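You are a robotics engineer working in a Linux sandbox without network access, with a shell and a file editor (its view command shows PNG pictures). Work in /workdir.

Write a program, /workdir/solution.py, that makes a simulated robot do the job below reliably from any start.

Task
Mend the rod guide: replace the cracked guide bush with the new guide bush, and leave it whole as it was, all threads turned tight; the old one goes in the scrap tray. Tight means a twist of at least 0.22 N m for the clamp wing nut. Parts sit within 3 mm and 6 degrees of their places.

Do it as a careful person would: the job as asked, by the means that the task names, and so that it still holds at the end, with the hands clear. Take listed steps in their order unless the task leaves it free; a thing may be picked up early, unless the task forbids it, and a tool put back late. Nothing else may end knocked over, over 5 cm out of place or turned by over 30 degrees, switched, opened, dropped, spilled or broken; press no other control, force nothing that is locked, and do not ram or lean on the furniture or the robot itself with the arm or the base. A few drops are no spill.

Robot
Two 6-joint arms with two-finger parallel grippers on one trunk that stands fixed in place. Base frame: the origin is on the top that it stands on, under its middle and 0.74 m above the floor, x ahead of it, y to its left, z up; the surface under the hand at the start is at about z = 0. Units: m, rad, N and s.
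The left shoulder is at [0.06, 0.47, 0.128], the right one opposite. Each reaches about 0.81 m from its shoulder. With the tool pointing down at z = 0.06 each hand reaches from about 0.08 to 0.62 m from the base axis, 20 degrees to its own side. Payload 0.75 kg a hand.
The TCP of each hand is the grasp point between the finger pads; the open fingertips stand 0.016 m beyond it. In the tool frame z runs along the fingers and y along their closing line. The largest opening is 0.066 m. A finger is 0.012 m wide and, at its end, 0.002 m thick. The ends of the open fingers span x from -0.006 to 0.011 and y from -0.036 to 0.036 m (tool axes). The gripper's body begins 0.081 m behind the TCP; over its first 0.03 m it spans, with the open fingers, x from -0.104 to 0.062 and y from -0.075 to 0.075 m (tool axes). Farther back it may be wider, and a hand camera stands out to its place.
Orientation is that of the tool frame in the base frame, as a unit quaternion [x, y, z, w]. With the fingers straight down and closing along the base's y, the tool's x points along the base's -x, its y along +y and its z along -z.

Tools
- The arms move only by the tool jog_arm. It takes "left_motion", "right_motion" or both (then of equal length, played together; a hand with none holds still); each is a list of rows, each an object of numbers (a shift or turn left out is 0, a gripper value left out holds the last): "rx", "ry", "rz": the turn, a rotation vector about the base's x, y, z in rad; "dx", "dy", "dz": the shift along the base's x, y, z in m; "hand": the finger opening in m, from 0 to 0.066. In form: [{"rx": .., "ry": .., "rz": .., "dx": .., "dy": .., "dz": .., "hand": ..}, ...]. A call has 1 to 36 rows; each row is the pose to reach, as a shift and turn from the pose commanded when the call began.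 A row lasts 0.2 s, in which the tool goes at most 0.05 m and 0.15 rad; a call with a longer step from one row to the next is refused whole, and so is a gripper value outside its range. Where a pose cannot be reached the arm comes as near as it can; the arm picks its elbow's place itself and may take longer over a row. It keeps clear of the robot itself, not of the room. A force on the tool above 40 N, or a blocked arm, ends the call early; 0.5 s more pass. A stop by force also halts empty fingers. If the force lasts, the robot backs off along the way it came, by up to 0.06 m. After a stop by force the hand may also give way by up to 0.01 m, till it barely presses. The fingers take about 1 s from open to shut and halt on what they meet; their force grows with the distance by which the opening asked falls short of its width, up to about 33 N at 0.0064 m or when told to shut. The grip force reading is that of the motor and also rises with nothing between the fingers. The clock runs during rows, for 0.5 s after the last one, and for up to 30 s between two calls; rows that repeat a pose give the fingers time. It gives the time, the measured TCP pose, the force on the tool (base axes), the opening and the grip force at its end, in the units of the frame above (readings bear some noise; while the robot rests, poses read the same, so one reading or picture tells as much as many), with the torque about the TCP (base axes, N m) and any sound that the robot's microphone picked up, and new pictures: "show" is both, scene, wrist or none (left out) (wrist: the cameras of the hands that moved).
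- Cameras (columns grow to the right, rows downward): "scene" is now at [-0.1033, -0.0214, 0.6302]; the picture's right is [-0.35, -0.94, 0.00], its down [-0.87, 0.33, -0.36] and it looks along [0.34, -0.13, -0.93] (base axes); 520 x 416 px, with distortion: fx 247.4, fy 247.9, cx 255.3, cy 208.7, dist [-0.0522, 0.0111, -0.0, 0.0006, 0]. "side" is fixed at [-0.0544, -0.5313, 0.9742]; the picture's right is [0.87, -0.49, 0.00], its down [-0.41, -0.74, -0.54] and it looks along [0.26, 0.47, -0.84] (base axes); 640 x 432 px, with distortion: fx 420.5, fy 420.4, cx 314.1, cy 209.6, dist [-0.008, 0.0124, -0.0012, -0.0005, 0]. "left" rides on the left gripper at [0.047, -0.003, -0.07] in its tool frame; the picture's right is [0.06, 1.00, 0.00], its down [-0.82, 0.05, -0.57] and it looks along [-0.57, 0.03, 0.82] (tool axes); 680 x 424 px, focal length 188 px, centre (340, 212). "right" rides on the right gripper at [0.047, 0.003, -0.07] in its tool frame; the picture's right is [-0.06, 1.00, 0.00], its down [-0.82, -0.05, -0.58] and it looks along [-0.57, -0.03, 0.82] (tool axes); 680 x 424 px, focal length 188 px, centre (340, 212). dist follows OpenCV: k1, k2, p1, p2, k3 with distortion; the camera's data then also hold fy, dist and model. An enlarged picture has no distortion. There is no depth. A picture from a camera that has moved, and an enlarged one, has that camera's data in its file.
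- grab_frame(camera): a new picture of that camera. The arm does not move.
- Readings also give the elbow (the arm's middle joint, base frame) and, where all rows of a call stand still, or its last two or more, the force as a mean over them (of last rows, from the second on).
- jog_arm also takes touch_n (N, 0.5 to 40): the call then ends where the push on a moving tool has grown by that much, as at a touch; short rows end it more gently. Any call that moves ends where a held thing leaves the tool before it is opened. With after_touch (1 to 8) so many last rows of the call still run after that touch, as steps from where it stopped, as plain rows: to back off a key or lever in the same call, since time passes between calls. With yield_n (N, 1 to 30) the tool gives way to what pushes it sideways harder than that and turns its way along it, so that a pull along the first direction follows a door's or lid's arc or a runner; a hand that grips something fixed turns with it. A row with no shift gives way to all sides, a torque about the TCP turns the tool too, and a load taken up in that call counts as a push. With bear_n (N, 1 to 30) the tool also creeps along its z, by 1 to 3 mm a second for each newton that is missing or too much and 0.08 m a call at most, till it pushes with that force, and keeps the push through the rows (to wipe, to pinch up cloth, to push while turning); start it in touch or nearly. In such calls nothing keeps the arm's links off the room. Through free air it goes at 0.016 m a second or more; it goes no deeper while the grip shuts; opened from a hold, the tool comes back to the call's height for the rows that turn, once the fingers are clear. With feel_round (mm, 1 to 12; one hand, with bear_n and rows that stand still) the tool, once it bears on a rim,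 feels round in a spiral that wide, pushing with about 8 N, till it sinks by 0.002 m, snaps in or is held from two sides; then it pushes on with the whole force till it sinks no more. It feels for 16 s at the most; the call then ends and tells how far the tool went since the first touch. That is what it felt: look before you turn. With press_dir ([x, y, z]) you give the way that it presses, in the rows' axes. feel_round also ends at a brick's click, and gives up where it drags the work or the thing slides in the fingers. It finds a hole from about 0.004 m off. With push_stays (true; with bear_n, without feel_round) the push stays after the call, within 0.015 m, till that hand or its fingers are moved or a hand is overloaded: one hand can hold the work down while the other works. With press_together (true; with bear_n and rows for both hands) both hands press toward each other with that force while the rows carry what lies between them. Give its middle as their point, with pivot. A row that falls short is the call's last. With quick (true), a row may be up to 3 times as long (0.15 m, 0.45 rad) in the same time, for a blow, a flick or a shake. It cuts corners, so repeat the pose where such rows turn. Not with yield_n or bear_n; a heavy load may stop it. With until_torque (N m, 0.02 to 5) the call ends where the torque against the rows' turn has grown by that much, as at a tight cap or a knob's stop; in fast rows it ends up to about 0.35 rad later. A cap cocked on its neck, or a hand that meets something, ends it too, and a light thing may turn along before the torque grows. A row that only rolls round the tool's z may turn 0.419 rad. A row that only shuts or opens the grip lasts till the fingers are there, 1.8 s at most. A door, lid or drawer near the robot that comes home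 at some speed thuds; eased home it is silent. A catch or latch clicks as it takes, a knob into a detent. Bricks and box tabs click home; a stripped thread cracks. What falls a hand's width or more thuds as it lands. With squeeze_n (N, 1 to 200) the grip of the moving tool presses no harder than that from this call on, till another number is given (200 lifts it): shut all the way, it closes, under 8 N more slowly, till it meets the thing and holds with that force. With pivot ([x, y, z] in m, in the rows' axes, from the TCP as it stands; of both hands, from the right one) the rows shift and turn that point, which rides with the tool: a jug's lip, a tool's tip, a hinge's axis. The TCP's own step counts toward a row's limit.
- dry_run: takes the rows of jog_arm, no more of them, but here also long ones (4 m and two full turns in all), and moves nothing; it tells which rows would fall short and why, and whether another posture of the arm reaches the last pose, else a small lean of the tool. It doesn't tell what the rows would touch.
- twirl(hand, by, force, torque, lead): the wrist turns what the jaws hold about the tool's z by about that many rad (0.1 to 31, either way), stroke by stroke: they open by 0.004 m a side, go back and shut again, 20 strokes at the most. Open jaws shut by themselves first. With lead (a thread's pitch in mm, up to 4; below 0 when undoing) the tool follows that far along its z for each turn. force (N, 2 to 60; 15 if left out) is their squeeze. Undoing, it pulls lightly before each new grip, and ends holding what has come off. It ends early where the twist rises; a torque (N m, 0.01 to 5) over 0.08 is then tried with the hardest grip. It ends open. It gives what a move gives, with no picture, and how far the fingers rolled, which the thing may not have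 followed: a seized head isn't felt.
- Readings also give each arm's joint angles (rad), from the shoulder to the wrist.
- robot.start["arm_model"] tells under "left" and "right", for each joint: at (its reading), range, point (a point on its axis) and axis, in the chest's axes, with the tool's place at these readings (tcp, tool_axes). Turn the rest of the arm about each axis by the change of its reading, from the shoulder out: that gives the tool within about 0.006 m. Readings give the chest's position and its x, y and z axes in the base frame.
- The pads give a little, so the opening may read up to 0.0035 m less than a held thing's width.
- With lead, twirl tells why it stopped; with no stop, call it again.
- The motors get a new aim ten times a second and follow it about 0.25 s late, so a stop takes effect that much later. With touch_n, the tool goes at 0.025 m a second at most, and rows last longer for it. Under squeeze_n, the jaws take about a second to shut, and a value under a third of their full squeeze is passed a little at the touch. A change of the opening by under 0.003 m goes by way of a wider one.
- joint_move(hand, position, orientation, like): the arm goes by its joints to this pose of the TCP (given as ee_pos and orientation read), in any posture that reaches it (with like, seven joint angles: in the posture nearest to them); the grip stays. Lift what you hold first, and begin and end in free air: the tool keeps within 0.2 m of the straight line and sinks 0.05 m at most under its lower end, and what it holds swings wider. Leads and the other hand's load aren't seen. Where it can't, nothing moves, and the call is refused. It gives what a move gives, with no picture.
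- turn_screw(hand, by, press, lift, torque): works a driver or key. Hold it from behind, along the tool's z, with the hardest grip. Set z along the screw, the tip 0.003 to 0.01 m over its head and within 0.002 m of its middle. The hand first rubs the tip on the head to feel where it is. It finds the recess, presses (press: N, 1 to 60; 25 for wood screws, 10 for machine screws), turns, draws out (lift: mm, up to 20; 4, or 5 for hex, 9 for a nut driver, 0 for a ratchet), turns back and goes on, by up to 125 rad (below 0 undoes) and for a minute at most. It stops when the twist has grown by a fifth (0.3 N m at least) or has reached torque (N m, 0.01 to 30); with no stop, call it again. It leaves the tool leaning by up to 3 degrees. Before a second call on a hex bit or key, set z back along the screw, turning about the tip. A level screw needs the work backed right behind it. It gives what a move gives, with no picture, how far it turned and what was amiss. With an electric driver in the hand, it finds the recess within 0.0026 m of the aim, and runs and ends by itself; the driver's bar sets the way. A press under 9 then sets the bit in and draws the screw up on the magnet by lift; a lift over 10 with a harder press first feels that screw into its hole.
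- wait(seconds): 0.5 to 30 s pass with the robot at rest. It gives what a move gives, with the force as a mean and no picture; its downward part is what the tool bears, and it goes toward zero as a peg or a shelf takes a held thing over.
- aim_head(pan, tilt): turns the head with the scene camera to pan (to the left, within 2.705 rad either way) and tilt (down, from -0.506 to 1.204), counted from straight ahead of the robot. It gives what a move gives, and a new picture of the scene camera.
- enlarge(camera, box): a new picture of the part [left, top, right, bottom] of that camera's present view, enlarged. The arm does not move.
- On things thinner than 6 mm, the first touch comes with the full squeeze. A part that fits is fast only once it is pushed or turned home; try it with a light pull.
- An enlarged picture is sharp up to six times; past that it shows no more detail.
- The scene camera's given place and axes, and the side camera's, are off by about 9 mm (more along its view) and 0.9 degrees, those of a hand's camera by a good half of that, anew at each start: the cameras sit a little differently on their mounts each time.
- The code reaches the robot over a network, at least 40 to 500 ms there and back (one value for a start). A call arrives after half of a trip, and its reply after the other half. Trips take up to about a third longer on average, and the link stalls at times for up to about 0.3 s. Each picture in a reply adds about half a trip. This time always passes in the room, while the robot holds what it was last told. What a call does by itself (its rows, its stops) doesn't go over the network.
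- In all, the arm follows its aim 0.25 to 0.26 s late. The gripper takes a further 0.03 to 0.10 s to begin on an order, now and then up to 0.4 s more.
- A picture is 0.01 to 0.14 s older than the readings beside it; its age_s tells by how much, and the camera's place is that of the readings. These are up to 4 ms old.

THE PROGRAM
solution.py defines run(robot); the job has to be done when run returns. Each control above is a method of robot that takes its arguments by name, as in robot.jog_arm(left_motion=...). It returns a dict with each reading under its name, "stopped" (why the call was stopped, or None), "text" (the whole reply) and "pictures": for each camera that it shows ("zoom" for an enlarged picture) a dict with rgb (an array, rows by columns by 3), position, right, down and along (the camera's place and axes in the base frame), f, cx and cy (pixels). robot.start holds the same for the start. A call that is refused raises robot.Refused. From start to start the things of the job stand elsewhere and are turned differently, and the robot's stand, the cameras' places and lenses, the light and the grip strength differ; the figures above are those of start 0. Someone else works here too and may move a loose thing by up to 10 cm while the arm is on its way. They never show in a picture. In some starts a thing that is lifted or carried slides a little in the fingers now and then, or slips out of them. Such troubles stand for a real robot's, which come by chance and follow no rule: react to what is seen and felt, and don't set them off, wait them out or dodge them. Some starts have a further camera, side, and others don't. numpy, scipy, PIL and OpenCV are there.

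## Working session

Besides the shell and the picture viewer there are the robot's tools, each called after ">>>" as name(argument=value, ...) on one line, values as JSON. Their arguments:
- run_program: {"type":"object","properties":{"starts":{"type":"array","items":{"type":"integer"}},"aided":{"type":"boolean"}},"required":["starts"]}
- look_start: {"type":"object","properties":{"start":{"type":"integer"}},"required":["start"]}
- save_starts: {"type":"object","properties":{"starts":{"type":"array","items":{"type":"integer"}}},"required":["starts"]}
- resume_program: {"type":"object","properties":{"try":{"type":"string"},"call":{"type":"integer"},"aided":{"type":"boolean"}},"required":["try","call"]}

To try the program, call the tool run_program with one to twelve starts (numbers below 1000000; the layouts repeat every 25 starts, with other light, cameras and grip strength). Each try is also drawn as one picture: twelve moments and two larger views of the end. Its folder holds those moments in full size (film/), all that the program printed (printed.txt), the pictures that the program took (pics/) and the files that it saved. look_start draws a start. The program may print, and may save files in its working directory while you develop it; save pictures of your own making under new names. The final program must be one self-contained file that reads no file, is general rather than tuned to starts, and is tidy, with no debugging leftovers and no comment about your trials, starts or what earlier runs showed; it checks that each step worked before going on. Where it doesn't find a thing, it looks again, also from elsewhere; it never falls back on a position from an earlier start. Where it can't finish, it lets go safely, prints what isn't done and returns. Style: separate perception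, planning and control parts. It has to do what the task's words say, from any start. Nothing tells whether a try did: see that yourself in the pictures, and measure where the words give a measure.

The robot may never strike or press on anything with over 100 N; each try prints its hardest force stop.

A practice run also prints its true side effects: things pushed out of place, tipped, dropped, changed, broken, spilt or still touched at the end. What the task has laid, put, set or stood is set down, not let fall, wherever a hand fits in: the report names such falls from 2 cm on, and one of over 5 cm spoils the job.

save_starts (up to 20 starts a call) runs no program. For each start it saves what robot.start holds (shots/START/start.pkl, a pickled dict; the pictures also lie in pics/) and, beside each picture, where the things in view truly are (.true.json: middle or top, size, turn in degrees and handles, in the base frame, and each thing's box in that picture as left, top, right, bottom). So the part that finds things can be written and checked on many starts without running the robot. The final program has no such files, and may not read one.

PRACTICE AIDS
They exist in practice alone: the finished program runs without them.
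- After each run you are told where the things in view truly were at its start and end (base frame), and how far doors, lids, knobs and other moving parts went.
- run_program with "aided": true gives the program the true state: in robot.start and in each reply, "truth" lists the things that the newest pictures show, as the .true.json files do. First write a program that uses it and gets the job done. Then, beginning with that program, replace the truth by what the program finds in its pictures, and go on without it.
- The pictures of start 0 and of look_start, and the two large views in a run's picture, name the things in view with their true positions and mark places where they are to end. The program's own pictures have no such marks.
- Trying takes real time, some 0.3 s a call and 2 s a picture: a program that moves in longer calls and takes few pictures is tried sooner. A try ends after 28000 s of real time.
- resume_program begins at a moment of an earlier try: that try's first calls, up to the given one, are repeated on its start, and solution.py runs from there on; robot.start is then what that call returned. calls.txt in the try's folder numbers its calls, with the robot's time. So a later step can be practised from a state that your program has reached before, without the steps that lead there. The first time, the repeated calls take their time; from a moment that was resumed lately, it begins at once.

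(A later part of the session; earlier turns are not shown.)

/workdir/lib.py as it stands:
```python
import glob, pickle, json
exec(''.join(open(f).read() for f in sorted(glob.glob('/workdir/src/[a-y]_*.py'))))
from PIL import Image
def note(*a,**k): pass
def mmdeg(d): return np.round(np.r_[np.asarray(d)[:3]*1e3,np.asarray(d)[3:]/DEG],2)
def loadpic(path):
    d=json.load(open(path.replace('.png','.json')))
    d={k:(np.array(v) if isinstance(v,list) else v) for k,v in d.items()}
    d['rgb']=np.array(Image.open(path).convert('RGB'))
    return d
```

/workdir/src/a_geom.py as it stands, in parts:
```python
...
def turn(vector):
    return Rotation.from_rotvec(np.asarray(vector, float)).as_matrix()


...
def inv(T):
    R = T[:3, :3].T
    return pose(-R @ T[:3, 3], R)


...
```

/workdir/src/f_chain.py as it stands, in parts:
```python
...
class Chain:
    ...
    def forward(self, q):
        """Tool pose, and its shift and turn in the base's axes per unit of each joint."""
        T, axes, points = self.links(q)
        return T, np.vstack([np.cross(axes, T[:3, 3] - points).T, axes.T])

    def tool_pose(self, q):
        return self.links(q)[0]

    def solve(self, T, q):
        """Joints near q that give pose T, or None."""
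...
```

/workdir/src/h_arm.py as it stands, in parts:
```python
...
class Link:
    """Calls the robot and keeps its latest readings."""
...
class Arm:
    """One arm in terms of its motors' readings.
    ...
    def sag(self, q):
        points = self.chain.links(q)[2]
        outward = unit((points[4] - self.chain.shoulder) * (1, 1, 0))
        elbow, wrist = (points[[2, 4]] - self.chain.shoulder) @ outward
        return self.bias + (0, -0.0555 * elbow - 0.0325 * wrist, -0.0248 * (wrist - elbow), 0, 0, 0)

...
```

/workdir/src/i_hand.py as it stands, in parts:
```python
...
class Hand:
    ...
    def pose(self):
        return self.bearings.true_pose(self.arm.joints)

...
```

View /workdir/runs/010_start3/film.png

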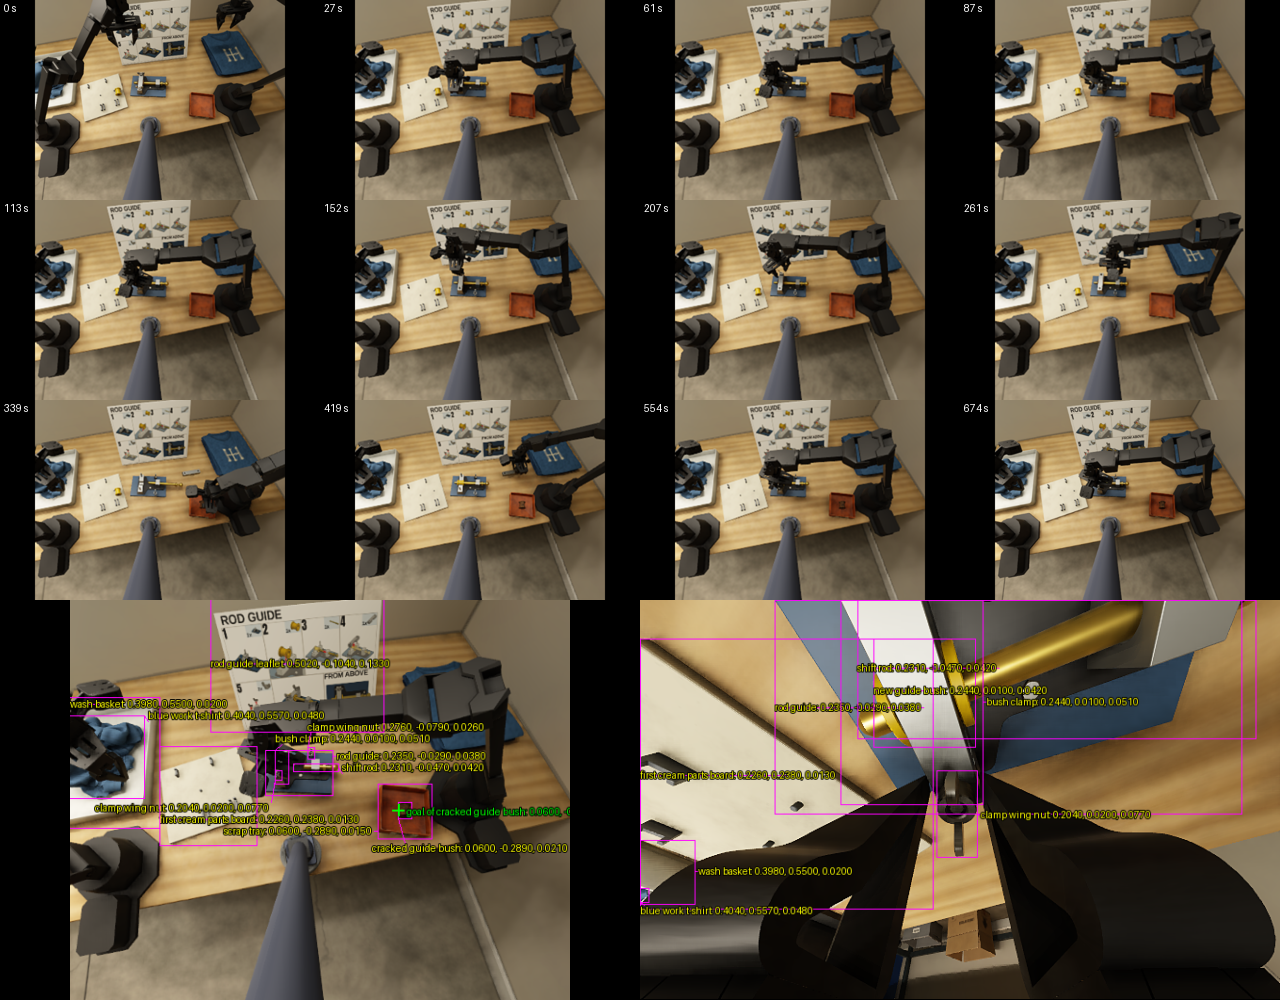

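```bash
cd /workdir && grep -v '  arm ' runs/010_start3/log.txt | cut -c1-170 | sed -n '151,330p'
```

```text
123 go right [-0.35 -0.16 -0.19 0.1 -0.1 -0.05] None
123 sight 0.87 153 [0.2 -0.52 0.59 -0.22 -0 0.06]
123 rod ([1.9, 3.1, -0.3], [-0.05, 0.08, -0.02], 0.0208, 32.6) [41.3 -0.35 42.03 0.07 0.14 -0.07]
124 go right [-0.2 0.99 0.38 0.18 0.03 -0] None
124 sight 0.84 135 [0.46 0.19 1.52 -0.2 -0.08 0.16]
124 rod ([0.5, 1.3, 0.2], [0.02, 0.06, 0.0], 0.0208, 33.4) [60.56 -0.5 42.67 -0.07 0.18 -0.09]
125 go right [0.01 1.54 -0 0.07 -0.11 -0.12] None
125 sight 0.8 135 [0.39 0.61 0.7 -0.18 -0.11 0.08]
125 rod ([1.8, 3.3, 0.2], [-0.11, 0.12, -0.04], 0.0208, 32.6) [80.16 -0.2 42.55 0.1 0.15 -0.24]
127 go right [0.45 -0.87 0.54 -0.14 -0.02 -0.06] None
127 sight 0.89 231 [-0.3 0.41 -0.17 -0.07 0.09 -0.27]
127 measure rod 0.97 132 [0.32 0.64 -0.84 -0 4.27 0.02]
127 rod at [80.38 -0.07 41.75 -0.1 4.47 -0.27]
127 truth [('rod guide', -1.0, 0.0, 38.0, 0, 0), ('new guide', -165.0, -51.0, 27.0, 108, 0), ('shift rod', 97.0, 1.0, 40.0, 0, 3), ('bush clam', 251.0, 103.0, 9.0, 104, 0
127 ===== old 317.8
128 go right [0.68 -0.89 3.92 0.1 -0.12 -0.13] None
128 sight 0.86 349 [-0.48 0.19 0.4 0.15 0.29 0.1]
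129 measure cracked bush 0.73 171 [0.23 -0.01 0.18 -0 -0.16 0.12]
130 go right [-0.87 -0.6 -0.54 0.05 0.08 -0.07] None
130 sight 0.83 291 [-0.04 0.07 -0.24 0.15 0.09 0.05]
130 measure cracked bush 0.63 97 [0.26 0.04 -0.06 -0 -0.04 0.02]
131 trim [0.61 1.54 0.8 0.51 -0.27 -0.02]
132 seize cracked bush ([-1.2, -5.1, -0.1], [0.03, -0.11, -0.04], 0.0348, 33.1)
133 go right [0.47 -1.02 -3.57 -0.26 0.1 -0.07] None
134 measure cracked bush 0.61 252 [-1.24 -0.08 0.45 -0.03 -0.42 0.09]
134 held cracked bush [2.9 0.1 -24.4 -0.82 -0.49 -89.84]
135 go right [-1.46 0.78 -1.99 -0.87 0.2 0.12] None
135 sight 0.79 90 [3.08 1.33 0.24 0.42 -0.03 0.42]
136 measure cracked bush 0.46 187 [0.16 -0.14 -0.07 -0.07 1.03 -0.62]
136 held cracked bush [2.76 -0.07 -24.47 -0.06 0.37 -90.47]
137 go right [-0.75 2.27 1 0.37 0.1 -0.24] None
139 go right [0.98 0.65 1.55 0.53 -0.19 -0.75] None
139 sight 0.83 136 [2.05 1.31 -1.63 0.24 0.22 0.43]
140 measure cracked bush 0.67 164 [1.4 0.42 -0.64 0 0.31 -0.01]
140 truth [('rod guide', -0.0, 0.0, 38.0, 0, 0), ('new guide', -165.0, -51.0, 27.0, 108, 0), ('shift rod', 97.0, 0.0, 40.0, 0, 3), ('bush clam', 252.0, 102.0, 9.0, 104, 0
140 ===== new 344.2
141 go right [-1.07 -1.75 -2.97 -0.18 0.22 -0.08] None
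142 go left [0.79 0.67 2.77 -0.26 -0.01 0.11] None
142 sight 0.95 157 [2.05 1.8 -0.45 3.25 1.92 1.83]
143 go left [0.87 0.12 -2.43 0.25 0.07 0.44] None
143 sight 0.8 250 [-0.25 1.98 -0.09 0.62 0.27 0.6]
144 measure new bush 0.71 166 [0.17 -0.39 -0.1 0 0.36 0.8]
145 go left [0.26 -0.62 -0.63 -0.26 -0.14 -0.38] None
145 sight 0.81 257 [-0.4 0.35 0.02 0.18 0.22 0.17]
145 measure new bush 0.76 113 [0.07 -0.09 -0.47 -0 -0.59 -0.16]
146 trim [0.21 -0.42 -0.42 -0.21 0.37 -0.2]
147 seize new bush ([1.5, -3.2, 0.5], [0.12, 0.0, 0.03], 0.0349, 32.5)
148 go left [0.22 -0.55 2.52 -0.3 -0.11 0.16] None
149 measure new bush 0.54 206 [0.25 0.08 -0.08 -0.03 -0.43 0.27]
149 held new bush [3.55 -0.07 -23.75 -0.56 -0.68 -89.84]
150 go left [0.62 -0.14 2.82 -0.42 -0.31 -0.1] None
150 sight 0.92 252 [0.39 1.43 -0.21 0.38 0.01 -0.01]
151 measure new bush 0.65 247 [-0.06 0.32 0.4 -0.01 -0.37 -0.11]
151 held new bush [3.87 0 -23.35 -0.91 -0.9 -89.94]
152 go left [-1.07 1.88 0.92 0.24 0.1 0.08] None
152 sight 0.85 264 [0.06 0.99 0.13 0.23 -0.06 0]
153 trim [0.66 -0.39 3 -0.23 -0.45 -0.05]
154 go left [0.47 -0.69 2.67 -0.24 -0.12 -0.2] None
154 inserted [0.6 0.64 0.68 0.17 -0.21 -0.2] ([2.1, -7.2, 5.9], [0.22, -0.02, 0.05], 0.0349, 33.2)
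156 go left [-0.47 -0.39 -1.87 0.11 0.24 -0.04] None
156 sight 0.83 265 [-0.16 0.6 0.32 0.21 -0.07 -0.06]
157 measure new bush 0.76 182 [0.33 -0.13 1.01 -0 -0.58 -0.1]
158 go left [1.92 -0.97 -0.68 0.1 0.03 0.18] None
158 truth [('rod guide', -1.0, 0.0, 38.0, 0, 0), ('new guide', -40.0, -0.0, 42.0, 0, 1), ('shift rod', 97.0, 0.0, 40.0, 0, 3), ('bush clam', 252.0, 101.0, 9.0, 104, 0), (
158 ===== rodin 387.5
159 go right [1 2.92 1.11 0.23 -0.23 0.05] None
159 sight 0.87 187 [-1.84 0.19 -0.2 -0.11 0.09 -0.27]
160 measure rod 0.89 167 [-0.1 -0.47 -0.21 0 0.21 -0.04]
161 go right [0.41 0.67 1.03 0.18 -0.08 -0.08] None
161 sight 0.8 159 [-0.42 0.4 0.04 0.05 -0.09 -0.16]
161 measure rod 0.94 130 [-0.68 0.16 0.02 -0 -0.14 0.07]
162 trim [-0.62 -0.48 0.58 -0.01 0.24 -0.26]
163 seize rod ([2.6, 3.3, -0.6], [-0.04, 0.03, 0.01], 0.0211, 33.1)
164 go right [0.13 -0.07 0.79 -0.01 0.02 -0.18] None
164 sight 0.94 115 [0.4 -0.55 1.04 -0.17 -0.24 -0.02]
164 rod ([-1.5, -1.9, -1.3], [0.09, 0.05, 0.02], 0.0211, 32.5) [60.32 0.61 42.56 -0 -0.03 -0.22]
165 go right [-0.54 -0.36 0.19 -0.07 -0.04 -0.12] None
165 sight 0.9 116 [0.01 -1.04 -0.35 -0.16 -0.17 -0.16]
165 rod ([0.7, 1.6, -3.3], [-0.06, 0.1, 0.03], 0.0211, 32.6) [40.9 0 42.13 0.08 -0.04 -0.15]
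166 go right [0.15 0.1 0.75 -0.11 0.18 -0.11] None
166 sight 0.86 95 [0.59 -0.42 -0.53 0.2 -0.42 -0.48]
166 rod ([0.0, 0.8, -2.3], [-0.08, 0.12, 0.06], 0.0211, 33.2) [20.94 0.33 42.4 -0.13 -0.17 -0.01]
167 go right [-0.63 -1.34 0.44 -0.09 0.16 0.03] None
167 sight 0.88 135 [0 0.55 -0.15 0.18 -0.13 0.18]
167 rod ([1.8, 2.6, -2.3], [-0.15, 0.11, 0.07], 0.0211, 33.0) [2.28 0.11 42.23 -0.14 -0.15 0]
169 go right [0.29 0.73 2.38 0.35 -0.15 -0.09] None
169 sight 0.89 236 [1.28 0.75 -0.26 0.16 -0.17 -0.04]
169 measure rod 0.96 106 [0.5 0.05 -0.08 0 0.73 -0.05]
169 rod at [2.36 0.26 42.33 -0.13 0.63 -0.04]
169 truth [('rod guide', -0.0, 1.0, 38.0, 0, 0), ('new guide', -40.0, 1.0, 42.0, 0, 0), ('shift rod', 19.0, 1.0, 42.0, 0, 0), ('bush clam', 252.0, 103.0, 9.0, 104, 0), ('
169 ===== clampon 408.1
170 go right [-1.91 -0.37 -2.11 -0.3 0.48 -0.03] None
170 sight 0.84 101 [-1.46 2.57 -1.45 0.18 -0.53 -0.43]
171 measure clamp 0.96 215 [0.88 1.82 -0.61 1 0.22 -0.36]
172 go right [0.19 1.03 0.38 0.13 0 -0.17] None
172 sight 0.88 51 [-0.2 1.42 -1.02 0.16 -0.37 -0.12]
172 measure clamp 0.87 173 [-0.34 -0.12 0.72 0.11 -0.08 0.09]
173 trim [1.09 0.35 -0.34 -0.18 -0 -0.06]
174 seize clamp ([4.4, 2.2, -0.2], [-0.08, 0.12, -0.03], 0.0236, 32.6)
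175 go right [0.08 -0.65 1.08 0.04 -0.2 0.02] None
176 measure clamp 0.87 245 [0.14 1.16 1.45 1.52 0.6 0.45]
176 held clamp [-24.76 -0.34 -19.23 0.95 1.7 90.54]
177 go right [1.41 0.8 4.09 0.47 -0.31 -0.17] None
177 sight 0.91 203 [-0.26 0.19 -0.59 0.11 -0.06 0.3]
178 measure clamp 0.91 250 [-0.06 0.59 0.69 1.54 0.43 -0.11]
178 held clamp [-25.33 -0.4 -18.52 1.82 3.25 90.41]
179 go right [0.28 -1.46 0.16 -0.12 0.1 -0.11] None
179 sight 0.88 197 [0.54 0.93 0.27 0.47 -0.1 0.18]
180 trim [-0.04 0.83 0.32 0.46 0.24 -0.36]
181 go right [0.08 -0.3 4.33 0.39 -0.21 0.08] None
181 inserted [-0.28 -0.16 2.28 -0.11 -0.43 0.08] ([-2.2, -5.4, -0.4], [0.13, 0.1, -0.02], 0.0236, 33.0)
183 go right [0.6 0.42 -2.15 -0.12 -0.03 -0] None
183 sight 0.81 229 [0.49 0.55 -0.42 0.21 -0.23 -0.11]
184 measure clamp 0.94 200 [-0.01 -1 -0.24 0.15 0.01 -0.42]
184 truth [('rod guide', -0.0, 1.0, 38.0, 0, 0), ('new guide', -40.0, 1.0, 42.0, 1, 0), ('shift rod', 19.0, 2.0, 42.0, 1, 0), ('bush clam', -40.0, 2.0, 51.0, 180, 0), ('c
184 ===== on0 437.4
186 go right [0.32 -0.28 1.2 0.21 -0.05 0.03] None
186 sight 0.87 224 [-1.29 -1.22 -0.03 0.01 0.28 -0.13]
187 measure wing nut 0.4 81 [-1.29 -0.77 -0.02 -0.21 -0.02 2.53]
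188 go right [0.07 -1.42 3.25 0.09 -0.06 0.12] None
188 sight 0.78 225 [-0.44 1.02 0.32 0.66 0.03 0.08]
188 measure wing nut 0.38 50 [-0.25 -0.11 -0 -0.03 0 -0.71]
189 trim [0.51 -0.38 3.22 0.49 -0.14 -0.02]
190 seize wing nut ([-1.1, -2.0, 2.1], [-0.13, 0.01, -0.05], 0.0169, 33.0)
191 go right [-0.19 1.34 -3.86 -0.23 0.25 -0.23] None
192 measure wing nut 0.41 138 [1.88 -0.86 -2.95 -0.8 -1.88 -0.31]
192 held wing nut [0.28 0.36 -22.78 -0.15 1.06 -179.95]
193 go right [-0.31 0.77 2.75 0.18 -0.19 0.25] None
193 sight 0.84 162 [-0.38 0.96 1.2 0.36 0.26 -0.19]
194 measure wing nut 0.5 154 [1.29 -0.7 -2.35 -0.83 -2.44 -0.65]
194 held wing nut [-1.02 1.09 -25.12 3.98 -2.36 179.35]
195 go right [0.32 -1.46 -1.51 -0.29 0.18 -0.11] None
195 sight 0.91 180 [-0.26 0.9 0.47 0.35 0.1 -0.06]
196 trim [0.81 1.51 -1.54 0.42 0.03 -0.04]
197 go right [-0.48 0.89 1.85 0.37 -0.2 0.11] None
197 inserted [0.87 -0.59 -0.14 -0.42 -0.01 0.11] ([-3.4, -6.8, -2.7], [0.15, -0.13, 0.12], 0.0169, 32.9)
198 turn -3.13 ([3.4, 8.1, 1.8], [0.01, 0.07, 0.12], 0.0169, 33.2) None
199 sight 0.88 171 [0.02 0.54 0.43 0.24 -0 -0.1]
199 measure wing nut 0.43 53 [-0.07 -0.21 0.54 0.11 -0.02 -1.72]
199 nut at [-0 -0 65.88 0 0 74.19]
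200 go right [-1.02 -0.23 -2.55 -0.27 -0.14 -0.08] None
201 trim [-0.49 -0.33 -2.36 -0.25 -0.32 -0.06]
202 turn -3.15 ([3.7, 10.0, 0.7], [-0.09, 0.07, 0.15], 0.017, 32.7) None
204 turn -3.14 ([1.9, 6.7, 0.1], [-0.07, 0.15, 0.12], 0.0168, 32.9) None
206 turn -3.14 ([3.0, 8.5, -0.1], [-0.04, 0.15, 0.12], 0.0169, 33.2) None
207 sight 0.93 182 [-1 0.65 0.44 0.38 0.29 0.11]
207 measure wing nut 0.47 63 [0.13 -0.06 1.05 0.14 0.03 0.62]
207 nut at [-0.1 -0.11 65.06 0.12 -0.11 -104.94]
208 trim [0.12 0.47 -0.48 0.01 -0.43 -0.1]
209 turn -3.15 ([-1.0, -0.6, 1.0], [-0.1, 0.04, 0.12], 0.0168, 32.7) None
211 turn -3.14 ([-1.3, -2.4, 0.6], [-0.01, 0.06, 0.16], 0.0169, 33.0) None
213 turn -3.14 ([3.4, 6.6, 2.5], [-0.08, 0.14, 0.11], 0.0168, 33.1) None
214 sight 0.89 170 [-0.43 0.79 0.65 0.29 0.14 0.03]
214 measure wing nut 0.44 57 [0.06 -0 -0.14 0.07 0.03 2.02]
214 nut at [0 0 63.18 0 0 74]
215 go right [-1.21 -1.22 0.22 -0.25 0.13 0.03] None
216 trim [0.21 1.43 0.21 0.39 -0.38 0.07]
217 turn -3.14 ([3.8, 10.6, 2.4], [-0.14, 0.0, 0.13], 0.017, 33.4) None
219 turn -3.14 ([1.5, 2.8, 0.6], [-0.09, 0.04, 0.14], 0.0167, 33.3) None
221 turn -3.14 ([1.3, 6.1, 1.6], [-0.14, 0.01, 0.13], 0.0172, 32.8) None
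222 sight 0.89 172 [-0.25 0.4 0.31 0.22 0.22 0.05]
222 measure wing nut 0.54 66 [-0.04 -0.14 -0.14 0.11 -0.05 0.34]
222 nut at [-0.12 0.08 61.17 0.03 -0.14 -105.28]
223 go right [-1.27 -0.86 0.94 -0.04 -0.02 -0.04] None
224 trim [-0.49 -1 0.98 -0.04 -0.22 -0.01]
225 turn -3.16 ([-1.3, -1.6, 0.1], [0.01, -0.04, 0.16], 0.0169, 32.9) None
227 turn -3.13 ([1.8, 7.9, 3.1], [-0.16, 0.01, 0.14], 0.0169, 33.5) None
229 turn -3.14 ([-0.1, -0.6, 0.8], [-0.04, -0.03, 0.12], 0.0167, 32.9) None
230 sight 0.9 177 [-0.51 0.55 0.25 0.23 0.08 -0.01]
230 measure wing nut 0.42 51 [-0.05 0.01 0.22 0.03 -0.03 1.05]
230 nut at [0 0 59.29 0 0 74.22]
231 go right [-1.46 -1.46 0.23 -0.11 -0.02 0.14] None
232 trim [0.6 0.89 0.58 0.57 -0.34 0.11]
233 turn -3.15 ([-1.8, -4.0, -0.4], [0.01, 0.0, 0.13], 0.0168, 32.4) None
235 turn -3.13 ([-0.2, -0.9, 1.7], [-0.04, 0.08, 0.13], 0.0169, 32.7) None
237 turn -3.14 ([0.7, 3.4, 1.1], [-0.14, 0.0, 0.16], 0.0169, 33.1) None
238 sight 0.92 184 [-0.44 0.53 0.01 0.18 0.14 -0.02]
238 measure wing nut 0.49 49 [-0.05 -0.2 0.05 0.24 -0.05 -0.53]
238 nut at [-0.18 0.1 57.47 0.12 -0.26 -106.14]
239 go right [0.69 0.81 -0.53 0.11 -0.16 0.28] None
```

```bash
cd /workdir && cat > ana6.py <<'EOF'
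from lib import *
import sys
np.set_printoptions(linewidth=200,suppress=True,precision=1)
def load(run,side='right'):
    L=pickle.load(open(run+'/log.pkl','rb'))
    class Rb: start=L[0][2]
    link=Link(Rb); arm=Arm(link,side); ch=arm.chain
    cmd=ch.tool_pose(arm.aim); qa=arm.aim.copy(); out=[]
    for i,(n,k,r) in enumerate(L[1:],1):
        link.readings.update(r)
        rows=k.get(side+'_motion')
        if not rows: continue
        if r['stopped']: break
        Ts=[pose(cmd[:3,3]+[w['dx'],w['dy'],w['dz']],turn([w['rx'],w['ry'],w['rz']])@cmd[:3,:3]) for w in rows]
        A=[]
        for T in Ts: qa=ch.solve(T,qa); A.append(qa)
        cmd=Ts[-1]; out.append((i,np.array(A),arm.joints,r['time_s'],arm.opening))
    return arm,out
if __name__=='__main__':
    arm,out=load(sys.argv[1]); a,b=int(sys.argv[2]),int(sys.argv[3])
    arm.bias[:]=0; prev=None
    for i,A,q,t,w in out:
        if a<=i<b:
            print(i,len(A),'dq',(q-prev)*1e3 if prev is not None else '','edge',(A[-2]-A[-1])*1e3,'q-aim',(q-A[-1]+arm.sag(q))*1e3)
        prev=q
EOF
python3 ana6.py runs/010_start3 11 64 | sed 's/  */ /g'; grep '  arm ' runs/010_start3/log.txt | sed -n '1,3p;20,22p;60,62p' | cut -c1-200
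```

```text
1    arm [-1 -1 1 0 1 -1] [13.9 8 14.6 -10.6 -13.4 11] [-0 -0.4 -0.5 -0 -0 0] [4.8 11.7 6.5 1.5 0.8 5.7]
6    arm [1 1 -1 0 -1 1] [-3.1 7.1 5.9 0.3 0.8 -0.4] [0 -0.8 -0.4 0 -0.1 0] [4.9 11.1 6.8 1.5 0.8 5.7]
11    arm [1 1 -1 0 1 -1] [-2.7 -9.2 0.3 0.7 -11.8 -8.2] [0.6 0.6 3.1 -0.1 0.5 0.2] [5.9 8.7 7.4 1.5 0.9 3.2]
72    arm [0 0 0 0 0 -1] [3.2 -0.2 2.2] [-1.4 4.8 0.5 -0.8 0.5 -0.6] [3.5 12.5 7.1 1.5 1.6 4.6]
79    arm [0 0 0 0 0 0] [-1 3.4] [-1.5 5 0.4 -0.7 0.3 -0.6] [3.4 12.5 7.1 1.5 1.6 4.6]
86    arm [0 0 -1 -1 0 1] [7.3 3.3 -1 -9.2] [-0.8 3.9 -2.3 -1.3 -0.2 1.5] [3.7 12.5 7.9 1.9 1.6 5.8]
180    arm [0 0 0 1 -1 0] [1.8 -1.5] [-0.8 6.3 0.5 -0.4 -3.5 -2.4] [3.5 10.2 8.4 2 2 4.6]
183    arm [0 -1 -1 0 1 -1] [5.4 -2.3 -1.3 -1.5 0.2] [-0.8 2.2 1.8 -0.4 -3.3 -2.4] [3.5 10.4 8.4 2 2 4.6]
186    arm [1 1 1 1 -1 1] [-1.1 -4.5 2.9 0.3 -2.1 -1.7] [-0.4 6 -0.5 -0.5 -2.3 -1.9] [3.5 10.4 8.3 2 2 4.6]Traceback (most recent call last):
  File "/workdir/ana6.py", line 20, in <module>
    arm,out=load(sys.argv[1]); a,b=int(sys.argv[2]),int(sys.argv[3])
            ~~~~^^^^^^^^^^^^^
  File "/workdir/ana6.py", line 17, in load
    cmd=Ts[-1]; out.append((i,np.array(A),arm.joints,r['time_s'],arm.opening))
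                                                                 ^^^^^^^^^^^
AttributeError: 'Arm' object has no attribute 'opening'
```

```bash
cd /workdir && sed -i 's/,arm.opening))/,arm.reading("width")))/' ana6.py && cat > ana7.py <<'EOF'
from ana6 import *
from scipy.optimize import least_squares
arm,out=load(sys.argv[1]); ch=arm.chain; arm.bias[:]=0
# free moves: last sense from edge offsets
rows=[]
for n,(i,A,q,t,w) in enumerate(out):
    edge=A[-2]-A[-1]; s=np.sign(edge)*(np.abs(edge)>3e-4)
    if np.abs(edge[:5]).max()<3e-4: continue
    T,J=ch.forward(A[-1]); Jm=np.vstack([J[:3],T[:3,:3].T@J[3:]])
    rows.append((i,q,A[-2],s,np.linalg.inv(Jm),q-out[n-1][2] if n else q*0,A[-1]))
def model(p,r):
    i,q,a,s,Ji,dq,a1=r
    return q-(a+Ji@p[:6]-arm.sag(q)-p[6:12]-s*p[12:18])
def res(p): return np.concatenate([model(p,r)*(r[3]!=0)*1e3 for r in rows]+[p[6:12]*100])
p=least_squares(res,np.zeros(18),loss='soft_l1').x
print(p*1e3)
for r in rows:
    if int(sys.argv[2])<=r[0]<int(sys.argv[3]): print(r[0],'s',r[3].astype(int),'dq',np.round(r[5]*1e3).astype(int),'res',np.round(model(p,r)*1e3,1))
R=np.array([np.where(r[3]!=0,model(p,r),np.nan) for r in rows])*1e3; print('std',np.nanstd(R,0),'med',np.nanmedian(abs(R),0))
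EOF
python3 ana7.py runs/010_start3 0 200 | sed 's/  */ /g'
```

```text
Traceback (most recent call last):
  File "/workdir/ana7.py", line 7, in <module>
    edge=A[-2]-A[-1]; s=np.sign(edge)*(np.abs(edge)>3e-4)
         ~^^^^
IndexError: index -2 is out of bounds for axis 0 with size 1
```

```bash
cd /workdir && python3 - <<'EOF'
import pickle
L=pickle.load(open('runs/010_start3/log.pkl','rb'))
print([(i,len(k.get('right_motion',[]))) for i,(n,k,r) in enumerate(L) if k.get('right_motion') and len(k['right_motion'])in(1,36)])
EOF
sed -i 's/^    edge=A\[-2\]-A\[-1\]; s=/    if len(A)==36: continue\n    if len(A)==1: A=np.vstack([out[n-1][1],A])\n    edge=A[-2]-A[-1]; s=/' ana7.py; python3 ana7.py runs/010_start3 0 200 | sed 's/  */ /g'
```

```text
[(53, 36), (54, 1), (109, 36), (116, 36), (185, 36), (193, 36)]
[-0.4 0.3 -2.5 -0.7 1. -2.1 1.7 4.2 4.8 0.2 -8.1 -0.2 3.9 11.4 8. 2. 2. 5. ]
6 s [ 1 1 -1 -1 -1 1] dq [0 0 0 0 0 0] res [-3.7 9.8 2.1 -0.6 -0.7 -0.5]
11 s [ 1 1 -1 -1 1 -1] dq [ 196 796 -876 0 48 -135] res [-3.3 0.5 -1.1 -1.4 -6.9 -4.3]
12 s [ 1 1 1 1 -1 1] dq [49 75 22 44 -8 32] res [ 2.1 -3.1 5.3 -3.9 -3.9 3.8]
13 s [-1 1 1 1 -1 -1] dq [-11 21 40 17 -63 -5] res [-1. -6.5 4.4 1.7 -4. -4.4]
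14 s [0 0 0 1 0 0] dq [0 0 0 2 1 0] res [-1.8 -8.4 2.8 0.3 -2.3 -1.9]
17 s [ 1 1 0 -1 1 -1] dq [ 3 8 -2 -5 11 0] res [-1.1 -2.2 1.1 -1.1 3.9 -2.3]
18 s [ 0 0 0 0 -1 0] dq [ 0 0 -1 2 -1 0] res [-1.2 -4.3 0.2 1.5 6. 0.4]
25 s [ 0 0 0 -1 1 0] dq [0 1 3 0 1 0] res [-0.7 -1.9 -3.2 0.1 -3.4 -7.5]
32 s [-1 -1 0 1 1 -1] dq [ 0 0 5 4 -4 0] res [-0.3 -0.9 0. 1.9 -5.7 -1.6]
33 s [ 0 0 0 -1 0 0] dq [ 0 -1 1 -3 8 -1] res [-0.4 0.2 0.8 1. 2.1 0.3]
40 s [-1 -1 -1 1 1 1] dq [ 0 -3 -3 1 8 15] res [-0.4 -0.2 -0.5 0.7 1.2 1.4]
41 s [ 0 0 0 -1 -1 0] dq [ 0 -1 1 -2 -1 -1] res [-0.7 -1.4 1.6 1.4 1.1 -2.8]
48 s [ 0 0 0 1 1 -1] dq [ 0 0 -1 0 2 -2] res [ 0. -2.7 -4. -1.2 -2.2 -0.4]
50 s [ 0 -1 -1 0 1 0] dq [ 2 -1 -21 -3 22 -4] res [ 0.7 -1.9 -6.2 -0.2 3.3 3.3]
51 s [ 0 -1 -1 0 1 0] dq [ -1 -3 -56 0 59 -2] res [-0.4 3.9 -3. 0.1 -6.6 1.6]
54 s [ 1 1 1 -1 -1 1] dq [ 0 1 0 1 -4 1] res [ 0.5 -2.8 0.3 -0.5 -2.8 -5.6]
56 s [-1 1 1 -1 -1 1] dq [ 2 13 6 -7 -17 18] res [ 0.7 -19.2 3.3 0.5 6.9 3.8]
58 s [ 0 -1 -1 1 1 -1] dq [ -2 -43 -38 2 80 -2] res [-0.2 0.9 -0.3 1.6 -5.1 -2.9]
60 s [-1 1 -1 1 1 -1] dq [ -174 284 -631 30 363 -1774] res [-1.3 -4.7 -4.8 -0.1 8.3 2.8]
61 s [ 1 1 1 -1 -1 1] dq [ 2 20 58 -1 -84 -1] res [-0.6 -1.2 -1.5 -2. -3.8 -1.7]
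62 s [0 0 0 1 1 0] dq [ 0 -1 3 6 9 -1] res [-1.4 -1.6 0.8 1. 3.5 -3.7]
65 s [ 0 0 0 1 -1 -1] dq [ 0 0 2 5 -4 -11] res [-1.1 -1.2 0. 0.9 -0.5 3.3]
72 s [ 0 0 0 -1 1 -1] dq [ 0 0 1 0 1 -9] res [-1.1 -2.3 -2.9 1.4 -0.6 2.8]
79 s [ 0 0 0 -1 1 0] dq [ 0 0 1 -2 7 0] res [-1.3 -4.2 -4.5 -2.5 3.1 -5.2]
86 s [ 1 0 -1 -1 1 1] dq [ 0 0 -2 -5 2 9] res [-3.5 -4.2 2. 1.6 -1. -7.1]
87 s [ 0 0 0 1 -1 0] dq [ 1 -1 0 1 -5 5] res [-2.5 -5. 2.4 -5.1 2. -2.7]
93 s [ 0 -1 -1 0 1 0] dq [ -1 0 -14 2 16 -11] res [-3.9 4. -3.3 0.1 2.1 2.5]
94 s [ 0 -1 -1 0 1 0] dq [ 2 -13 -47 -2 59 0] res [-2. -1.3 2.9 -1.9 -1.8 2.5]
96 s [-1 1 1 1 -1 -1] dq [ -65 -171 529 26 -316 787] res [-1.7 -1.4 -2.5 1.7 2.1 -6.4]
98 s [ 1 1 1 -1 -1 1] dq [ -2 0 37 -4 -67 9] res [-4.9 -9.9 -6.4 -0.5 4.2 -3.2]
100 s [ 0 -1 -1 -1 1 1] dq [ 0 -45 -37 -6 82 6] res [-3.3 -1.6 1.3 -2.1 0.5 -0.6]
102 s [ 1 1 1 -1 -1 1] dq [ 100 216 -471 -21 251 81] res [ 0.5 3. -9.6 1.3 3.8 -1.1]
104 s [-1 1 1 -1 -1 1] dq [ -2 7 93 -5 -104 3] res [-1.5 -3.7 6.2 -1.3 -6.5 -2. ]
105 s [ 0 0 0 1 -1 0] dq [ 0 0 0 2 -15 -1] res [-1.2 -3.4 6.9 -1.6 -2.7 -2.4]
107 s [ 0 -1 -1 0 1 -1] dq [ 0 -32 -88 -2 124 0] res [-1.5 4.2 0.9 -3.1 -3.4 -1.8]
110 s [-1 1 1 1 -1 -1] dq [-125 42 263 3 -296 703] res [-0.9 5.5 1.1 0.1 -0.6 -2.2]
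112 s [-1 1 -1 1 -1 -1] dq [-41 32 -4 81 -24 -89] res [ 0.5 0.6 -0.3 -3.2 3. 3.7]
114 s [ 0 -1 -1 -1 1 1] dq [ -2 -78 -39 -10 103 22] res [-0.7 -1.4 1. -1.6 -3.5 6.5]
117 s [ 1 1 1 -1 -1 -1] dq [ 3 12 24 -1 -39 0] res [ 0.1 0.8 0.5 -2.6 1.7 -4.5]
119 s [-1 1 1 1 -1 -1] dq [ -2 48 49 3 -100 1] res [-0.5 1.1 1.1 -0.6 -0.9 0.5]
120 s [ 0 0 0 -1 0 0] dq [ 1 0 0 -1 1 1] res [ 1.4 1.2 1.2 0.9 -0.3 1.8]
122 s [-1 -1 1 -1 -1 -1] dq [-11 -56 81 0 -24 -11] res [-1.1 0.3 2.7 -0. -4. -2.4]
123 s [-1 -1 1 -1 -1 -1] dq [-13 -58 80 -2 -23 -12] res [-0.7 -1.7 4.9 -1.3 -5.3 -0.6]
124 s [-1 -1 1 1 -1 -1] dq [-16 -54 70 3 -16 -19] res [-1.3 -0.1 0.1 1.2 -2.4 -3.8]
125 s [-1 -1 1 -1 -1 -1] dq [-15 -54 71 -4 -16 -11] res [ 1.1 2.6 -1.8 -1.9 -2.7 2.8]
127 s [ 0 -1 -1 0 1 0] dq [ -2 -77 -69 -2 147 0] res [-0.7 -0.3 1. 0.7 2.5 1.1]
128 s [ 1 1 1 -1 -1 -1] dq [ 122 675 -1014 -2 334 -1451] res [-1.6 -3.1 -5.3 -0.3 7.6 -1.5]
130 s [ 1 1 1 1 -1 -1] dq [ 2 28 68 3 -92 -1] res [-0.4 -6.3 3.3 1.7 -0.4 -0.9]
131 s [ 0 0 0 -1 -1 0] dq [ 0 0 -4 -2 -6 -1] res [-0.7 -6.5 -0.3 0.6 -0. -1.1]
133 s [ 0 -1 -1 0 1 0] dq [ -2 -20 -56 0 80 0] res [-2.3 -1.4 5.8 -1.2 -1.6 -0.5]
135 s [ 1 1 1 -1 -1 1] dq [ 310 -996 1451 -11 -431 1960] res [ 0.4 9.4 -1.9 1.1 3.8 -2.9]
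137 s [-1 1 1 1 -1 -1] dq [-27 10 32 20 -69 -42] res [ 0.3 7.4 -5.3 1.5 1.5 1.2]
139 s [ 0 -1 -1 -1 1 1] dq [ -2 -88 -63 -3 141 13] res [ 0.3 -0.4 -0.5 -3.5 2. 9.2]
141 s [-1 1 -1 1 1 -1] dq [-599 103 -435 -3 351 -351] res [-2.2 5.5 8.6 -0.2 -4.2 -3. ]
159 s [ 1 1 1 -1 -1 -1] dq [ 191 324 46 -3 -380 -133] res [ 2.7 6.6 -1.3 -2.1 -1.2 0.4]
161 s [ 1 1 1 1 -1 1] dq [ 2 56 56 2 -109 6] res [ 0.5 3.3 -0.5 -0.8 -0.2 0.1]
162 s [0 0 0 1 1 0] dq [0 1 0 4 5 0] res [-0.6 3.3 0. 1.2 3.1 -0.6]
164 s [ 1 1 -1 -1 1 1] dq [ 28 81 -142 -25 137 40] res [0.2 2.9 0.1 0.1 2.8 1.7]
165 s [ 1 1 -1 1 1 1] dq [ 16 54 -73 0 20 15] res [ 2.6 3. 2.8 -2.1 0.6 3.9]
166 s [ 1 1 -1 1 1 1] dq [ 10 58 -85 5 30 7] res [-0.3 5.6 -2.9 1.3 5.9 -1. ]
167 s [ 1 1 -1 -1 1 1] dq [ 12 51 -75 1 24 8] res [ 0.2 1.5 4.7 1.5 2. -2.7]
169 s [ 0 -1 -1 1 1 -1] dq [ 0 -64 -65 1 122 0] res [-0.7 -1. -0.9 -0.5 -0.4 0.2]
170 s [-1 1 1 -1 -1 1] dq [-544 -258 530 -9 -301 -771] res [2.9 7.4 0.6 0.8 2. 3. ]
172 s [-1 1 1 1 -1 -1] dq [ -9 73 39 21 -128 -14] res [ 2.8 6.2 -1.5 2.9 1.9 2.1]
173 s [ 0 0 0 -1 1 0] dq [-1 1 -1 -5 1 0] res [ 2.8 5.8 -1.5 0.4 -2.7 2.6]
175 s [ 0 -1 -1 0 1 -1] dq [ -1 -82 -38 -2 116 -1] res [ 2.2 -0.6 2.1 0.7 0.4 0.2]
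177 s [ 1 1 -1 -1 1 -1] dq [ 570 670 -1249 -24 533 -760] res [ 1. 2.2 -8.6 0.2 2.3 2. ]
179 s [ 1 0 1 -1 -1 1] dq [ 9 -2 65 -23 -64 8] res [-0.3 -1.8 -4. 2. 3.1 1.3]
180 s [ 0 0 0 1 -1 0] dq [ 0 1 -1 7 -8 1] res [-0.9 -1.3 -4.5 2.9 0.7 1.4]
181 s [ 1 1 1 -1 -1 1] dq [ 2 23 82 -9 -107 2] res [ 0.8 -9.9 1. 1.2 -0.5 -0.1]
183 s [ 0 -1 -1 1 1 -1] dq [ 0 -19 -61 0 82 -5] res [ 0.3 4.8 -6.6 0.3 0.1 0.6]
186 s [ 1 1 1 1 -1 1] dq [ 1 50 76 -3 -127 0] res [ 0.3 -0.5 -0.9 -0.3 -1. 0.9]
188 s [-1 1 1 -1 -1 1] dq [ -2 41 37 -1 -77 -1] res [ -0.7 -10.5 3.4 -1.1 4. -0.6]
189 s [ 0 0 0 1 -1 0] dq [ 0 0 0 0 -6 1] res [ -0.3 -11.6 3.4 -3.8 2.9 0. ]
191 s [ 0 -1 -1 0 1 0] dq [ 0 -33 -45 3 83 3] res [-0.6 3.5 -3.5 2.1 -0.3 1.8]
195 s [ 1 1 0 -1 1 1] dq [ 10 25 4 -35 5 12] res [-0.8 1.2 -6.1 2.1 3.8 -0.1]
196 s [ 0 0 0 1 -1 0] dq [ 0 0 -1 2 -12 0] res [-1.4 1.2 -6.8 0.1 -3.9 -0.8]
197 s [ 1 1 1 -1 -1 1] dq [ 4 3 35 -4 -37 3] res [ 2.7 -4. -6.1 -0.5 -3.5 0.7]
std [1.8 5. 3.7 1.7 3.4 3.2] med [1. 2.8 2.3 1.2 2.8 2.1]
```

```bash
cd /workdir && python3 ana6.py runs/010_start3 6 36 | sed 's/  */ /g'; python3 ana6.py runs/010_start3 120 135 | sed 's/  */ /g'
```

```text
6 15 dq edge [ 4.8 11.5 -6.7 -1.5 -0.8 5.7] q-aim [-3.1 7.1 5.9 0.3 0.8 -0.4]
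7 3 dq [ 0.3 -0. -0.3 -0.5 -1.5 1.8] edge [0. 0. 0. 0. 0. 0.] q-aim [-2.7 7.1 5.6 -0.2 -0.7 1.3]
8 3 dq [ 0.1 0.4 -0.5 -0. 0.1 -1.3] edge [0. 0. 0. 0. 0. 0.] q-aim [-2.7 7.5 5.1 -0.2 -0.6 0. ]
9 3 dq [-1.7 -0.6 -1.2 0.9 -0.1 -1.8] edge [0. 0. 0. 0. 0. 0.] q-aim [-4.4 6.8 3.9 0.7 -0.7 -1.8]
11 14 dq [ 195.8 796.4 -875.8 -0.1 48.2 -134.6] edge [ 4.8 11.1 -6.7 -1.4 0.8 -5.8] q-aim [-3.3 -2.8 1.8 -0.6 -6.6 -6.2]
12 7 dq [49.3 75.3 22.4 44.1 -7.9 31.5] edge [ 5.8 8.7 7.4 1.5 -0.9 3.2] q-aim [ 3.1 -7.6 4.5 -4. -0.7 0.4]
13 8 dq [-11.2 21.2 40.2 16.9 -62.6 -5.1] edge [-4.4 9.5 6.4 1.6 -1.1 -2.1] q-aim [-2.5 -9.8 1.7 1.8 -0.6 -3.1]
14 3 dq [-0.3 0.1 -0. 2.4 0.8 -0.5] edge [ 0. -0. 0. 1.5 -0. 0. ] q-aim [-2.8 -9.7 1.6 0.2 0.2 -3.6]
15 7 dq [ -0.1 -0.1 -0.2 0. -1.1 -1280.1] edge [0. 0. 0. 0. 0. 0.] q-aim [ -2.3 -12. 5. -1. -5. 8. ]
16 11 dq [ 0.5 -0.1 0.3 -3.2 -4.5 3132.8] edge [0. 0. 0. 0. 0. 0.] q-aim [ -3.8 -11.3 4.3 0.7 -8.1 -11.8]
17 5 dq [ 3. 7.9 -1.9 -5.2 10.7 0.1] edge [ 3.8 9.6 0. -1.5 1.1 -2.1] q-aim [-2.2 -6.8 2.4 0.1 2.8 -1.2]
18 3 dq [-0. -0.2 -0.9 2.1 -0.7 -0.2] edge [ 0. 0. 0. -0. -1.1 -0. ] q-aim [-2.2 -7. 1.5 2.2 6.6 -1.4]
19 11 dq [ 0.6 1.9 -3.6 -1.4 -1.8 -3132.6] edge [0. 0. 0. 0. 0. 0.] q-aim [-2.6 -9.2 4.6 3.1 -2.9 5.7]
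20 11 dq [ 0.2 -0.5 0.2 -0.2 -4.3 3133.4] edge [0. 0. 0. 0. 0. 0.] q-aim [-1.5 -5.7 -1.9 0.6 0.6 -8.3]
21 11 dq [ -0.4 -1.1 -0.7 -3.9 7.2 -3133.2] edge [0. 0. 0. 0. 0. 0.] q-aim [ -2.8 -10.7 4.1 -1.1 -0.1 5.9]
22 11 dq [ 0.5 1.1 1.9 5. -9. 3136.7] edge [0. 0. 0. 0. 0. 0.] q-aim [ -1.5 -5.6 -0.7 1.7 -1.3 -13.2]
23 11 dq [ -0.6 -0.2 -1.2 -5. 8.5 -3136.7] edge [0. 0. 0. 0. 0. 0.] q-aim [-2.9 -9.8 4.8 -1. -0.6 5.8]
24 11 dq [ 0.5 0.2 -3.2 2.3 -7.7 3145.4] edge [0. 0. 0. 0. 0. 0.] q-aim [-1.6 -5.6 -5.2 -1. -0.5 -9.4]
25 3 dq [-0.2 1. 3.3 -0.2 1.3 0.1] edge [-0. -0. -0. -1.4 1.2 0. ] q-aim [-1.7 -4.6 -1.9 1.4 -4.5 -9.3]
26 11 dq [ -0.1 -1.3 0.1 0. 4.4 -3144.6] edge [0. 0. 0. 0. 0. 0.] q-aim [-1.6 -8.7 2.8 0.8 -5.5 7.7]
27 11 dq [ 0.4 0.2 -0.5 -2.3 -1. 3136.2] edge [0. 0. 0. 0. 0. 0.] q-aim [-1.5 -5.7 -2.3 -0.9 -1.1 -9.1]
28 11 dq [ -0.4 -1.9 1.2 1.3 1.9 -3137.1] edge [0. 0. 0. 0. 0. 0.] q-aim [ -1.6 -10.4 3.5 -0.2 -4.6 6.9]
29 11 dq [ -0.1 0.8 -1.4 0.7 1.4 3141.7] edge [0. 0. 0. 0. 0. 0.] q-aim [-1.9 -6.8 -2.5 1.1 2.3 -9. ]
30 11 dq [ 0.2 -0.9 -0.3 -0.6 -0.7 -3136.9] edge [0. 0. 0. 0. 0. 0.] q-aim [ -1.5 -10.5 1.9 -0.1 -3.8 11.7]
31 11 dq [ -0.1 0.4 -0.7 0.8 0.1 3143.6] edge [0. 0. 0. 0. 0. 0.] q-aim [-1.8 -7.3 -3.4 1.3 1.7 -7. ]
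32 5 dq [-0.3 -0.2 4.8 4. -4. 0.2] edge [-3.8 -9.7 0. 1.4 1.5 -2.2] q-aim [-1.3 -1.9 1.4 2. -6.6 -0.6]
33 3 dq [-0.2 -0.6 0.7 -3.4 8.3 -0.9] edge [-0. -0. 0. -1.5 0. -0. ] q-aim [-1.5 -2.6 2.1 2.2 1.7 -1.4]
34 11 dq [ 1.7 0.4 -5.2 3.5 -4.8 -3150. ] edge [0. 0. 0. 0. 0. 0.] q-aim [ 0.9 -5.1 1.7 3.9 -8.7 4.8]
35 11 dq [ 0.3 -1. 2.7 -4.4 -3.5 3133.5] edge [0. 0. 0. 0. 0. 0.] q-aim [ 0.4 -3.1 -0.4 1.3 -6.6 -10.2]
120 3 dq [ 1.4 0.3 -0.4 -1. 0.5 0.9] edge [ 0. -0. 0. -2.3 0. -0. ] q-aim [ 0.8 1.9 -0.9 1. 1.3 0.3]
121 2 dq [-1. -0.3 0.4 -0.4 -2. 0.2] edge [0. 0. 0. 0. 0. 0.] q-aim [-0.2 1.6 -0.5 0.6 -0.7 0.6]
122 8 dq [-11.4 -55.7 80.9 -0.2 -24.5 -11.3] edge [ -3.4 -11.2 8.3 -2.3 -1.8 -4.5] q-aim [-1.1 1.4 1.1 0.1 -2.6 -3.3]
123 8 dq [-13.2 -58. 80.3 -1.6 -23.5 -11.7] edge [ -3.4 -11.2 8.3 -2.3 -1.8 -4.5] q-aim [-0.7 -0.4 3.4 -1.2 -4.3 -1.5]
124 8 dq [-16.1 -54.5 70.3 3.1 -15.7 -18.5] edge [ -3.4 -11.2 8.3 2.3 -1.8 -4.5] q-aim [-1.2 1.5 -1.3 2. -1.7 -4.6]
125 8 dq [-15. -54.5 70.7 -3.9 -15.7 -10.9] edge [ -3.4 -11.2 8.3 -2.3 -1.8 -4.5] q-aim [ 1.3 4.4 -3. -1.7 -2.4 2. ]
126 2 dq [-0.6 0. 0. 4.5 0.2 -2.5] edge [0. 0. 0. 0. 0. 0.] q-aim [ 0.7 4.4 -2.9 2.8 -2.2 -0.4]
127 7 dq [ -1.7 -76.9 -68.5 -1.7 147. 0.4] edge [ 0. -11.2 -8.5 -0.1 1.9 0. ] q-aim [-0.9 0.4 0.1 1. 2.6 -0.1]
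128 24 dq [ 121.7 674.9 -1014. -1.7 333.8 -1450.8] edge [ 3.4 11.1 8.4 -2.3 -1.8 -4.5] q-aim [-2.4 -5.8 -4.2 -1.9 9. -1.8]
130 8 dq [ 1.7 27.6 67.8 3. -92.2 -0.9] edge [ 3.4 11.3 8.4 2.4 -1.9 -4.6] q-aim [-1.1 -8.1 3. 0.8 1.5 -1.1]
131 3 dq [ 0.2 -0. -3.9 -1.7 -6. -0.7] edge [-0. 0. 0. -2.3 -1.8 0. ] q-aim [-1. -8.1 -0.9 -1. 2. -1.8]
132 2 dq [-0.1 0.1 -0.3 -1.3 2.6 1. ] edge [0. 0. 0. 0. 0. 0.] q-aim [-1.1 -8. -1.2 -2.3 4.6 -0.8]
133 9 dq [ -1.5 -19.6 -55.6 -0.3 80.4 -0.4] edge [ 0. -11.3 -8.4 -0. 1.9 0. ] q-aim [-2.6 -3.6 6. -2.5 -0.5 -1.3]
```

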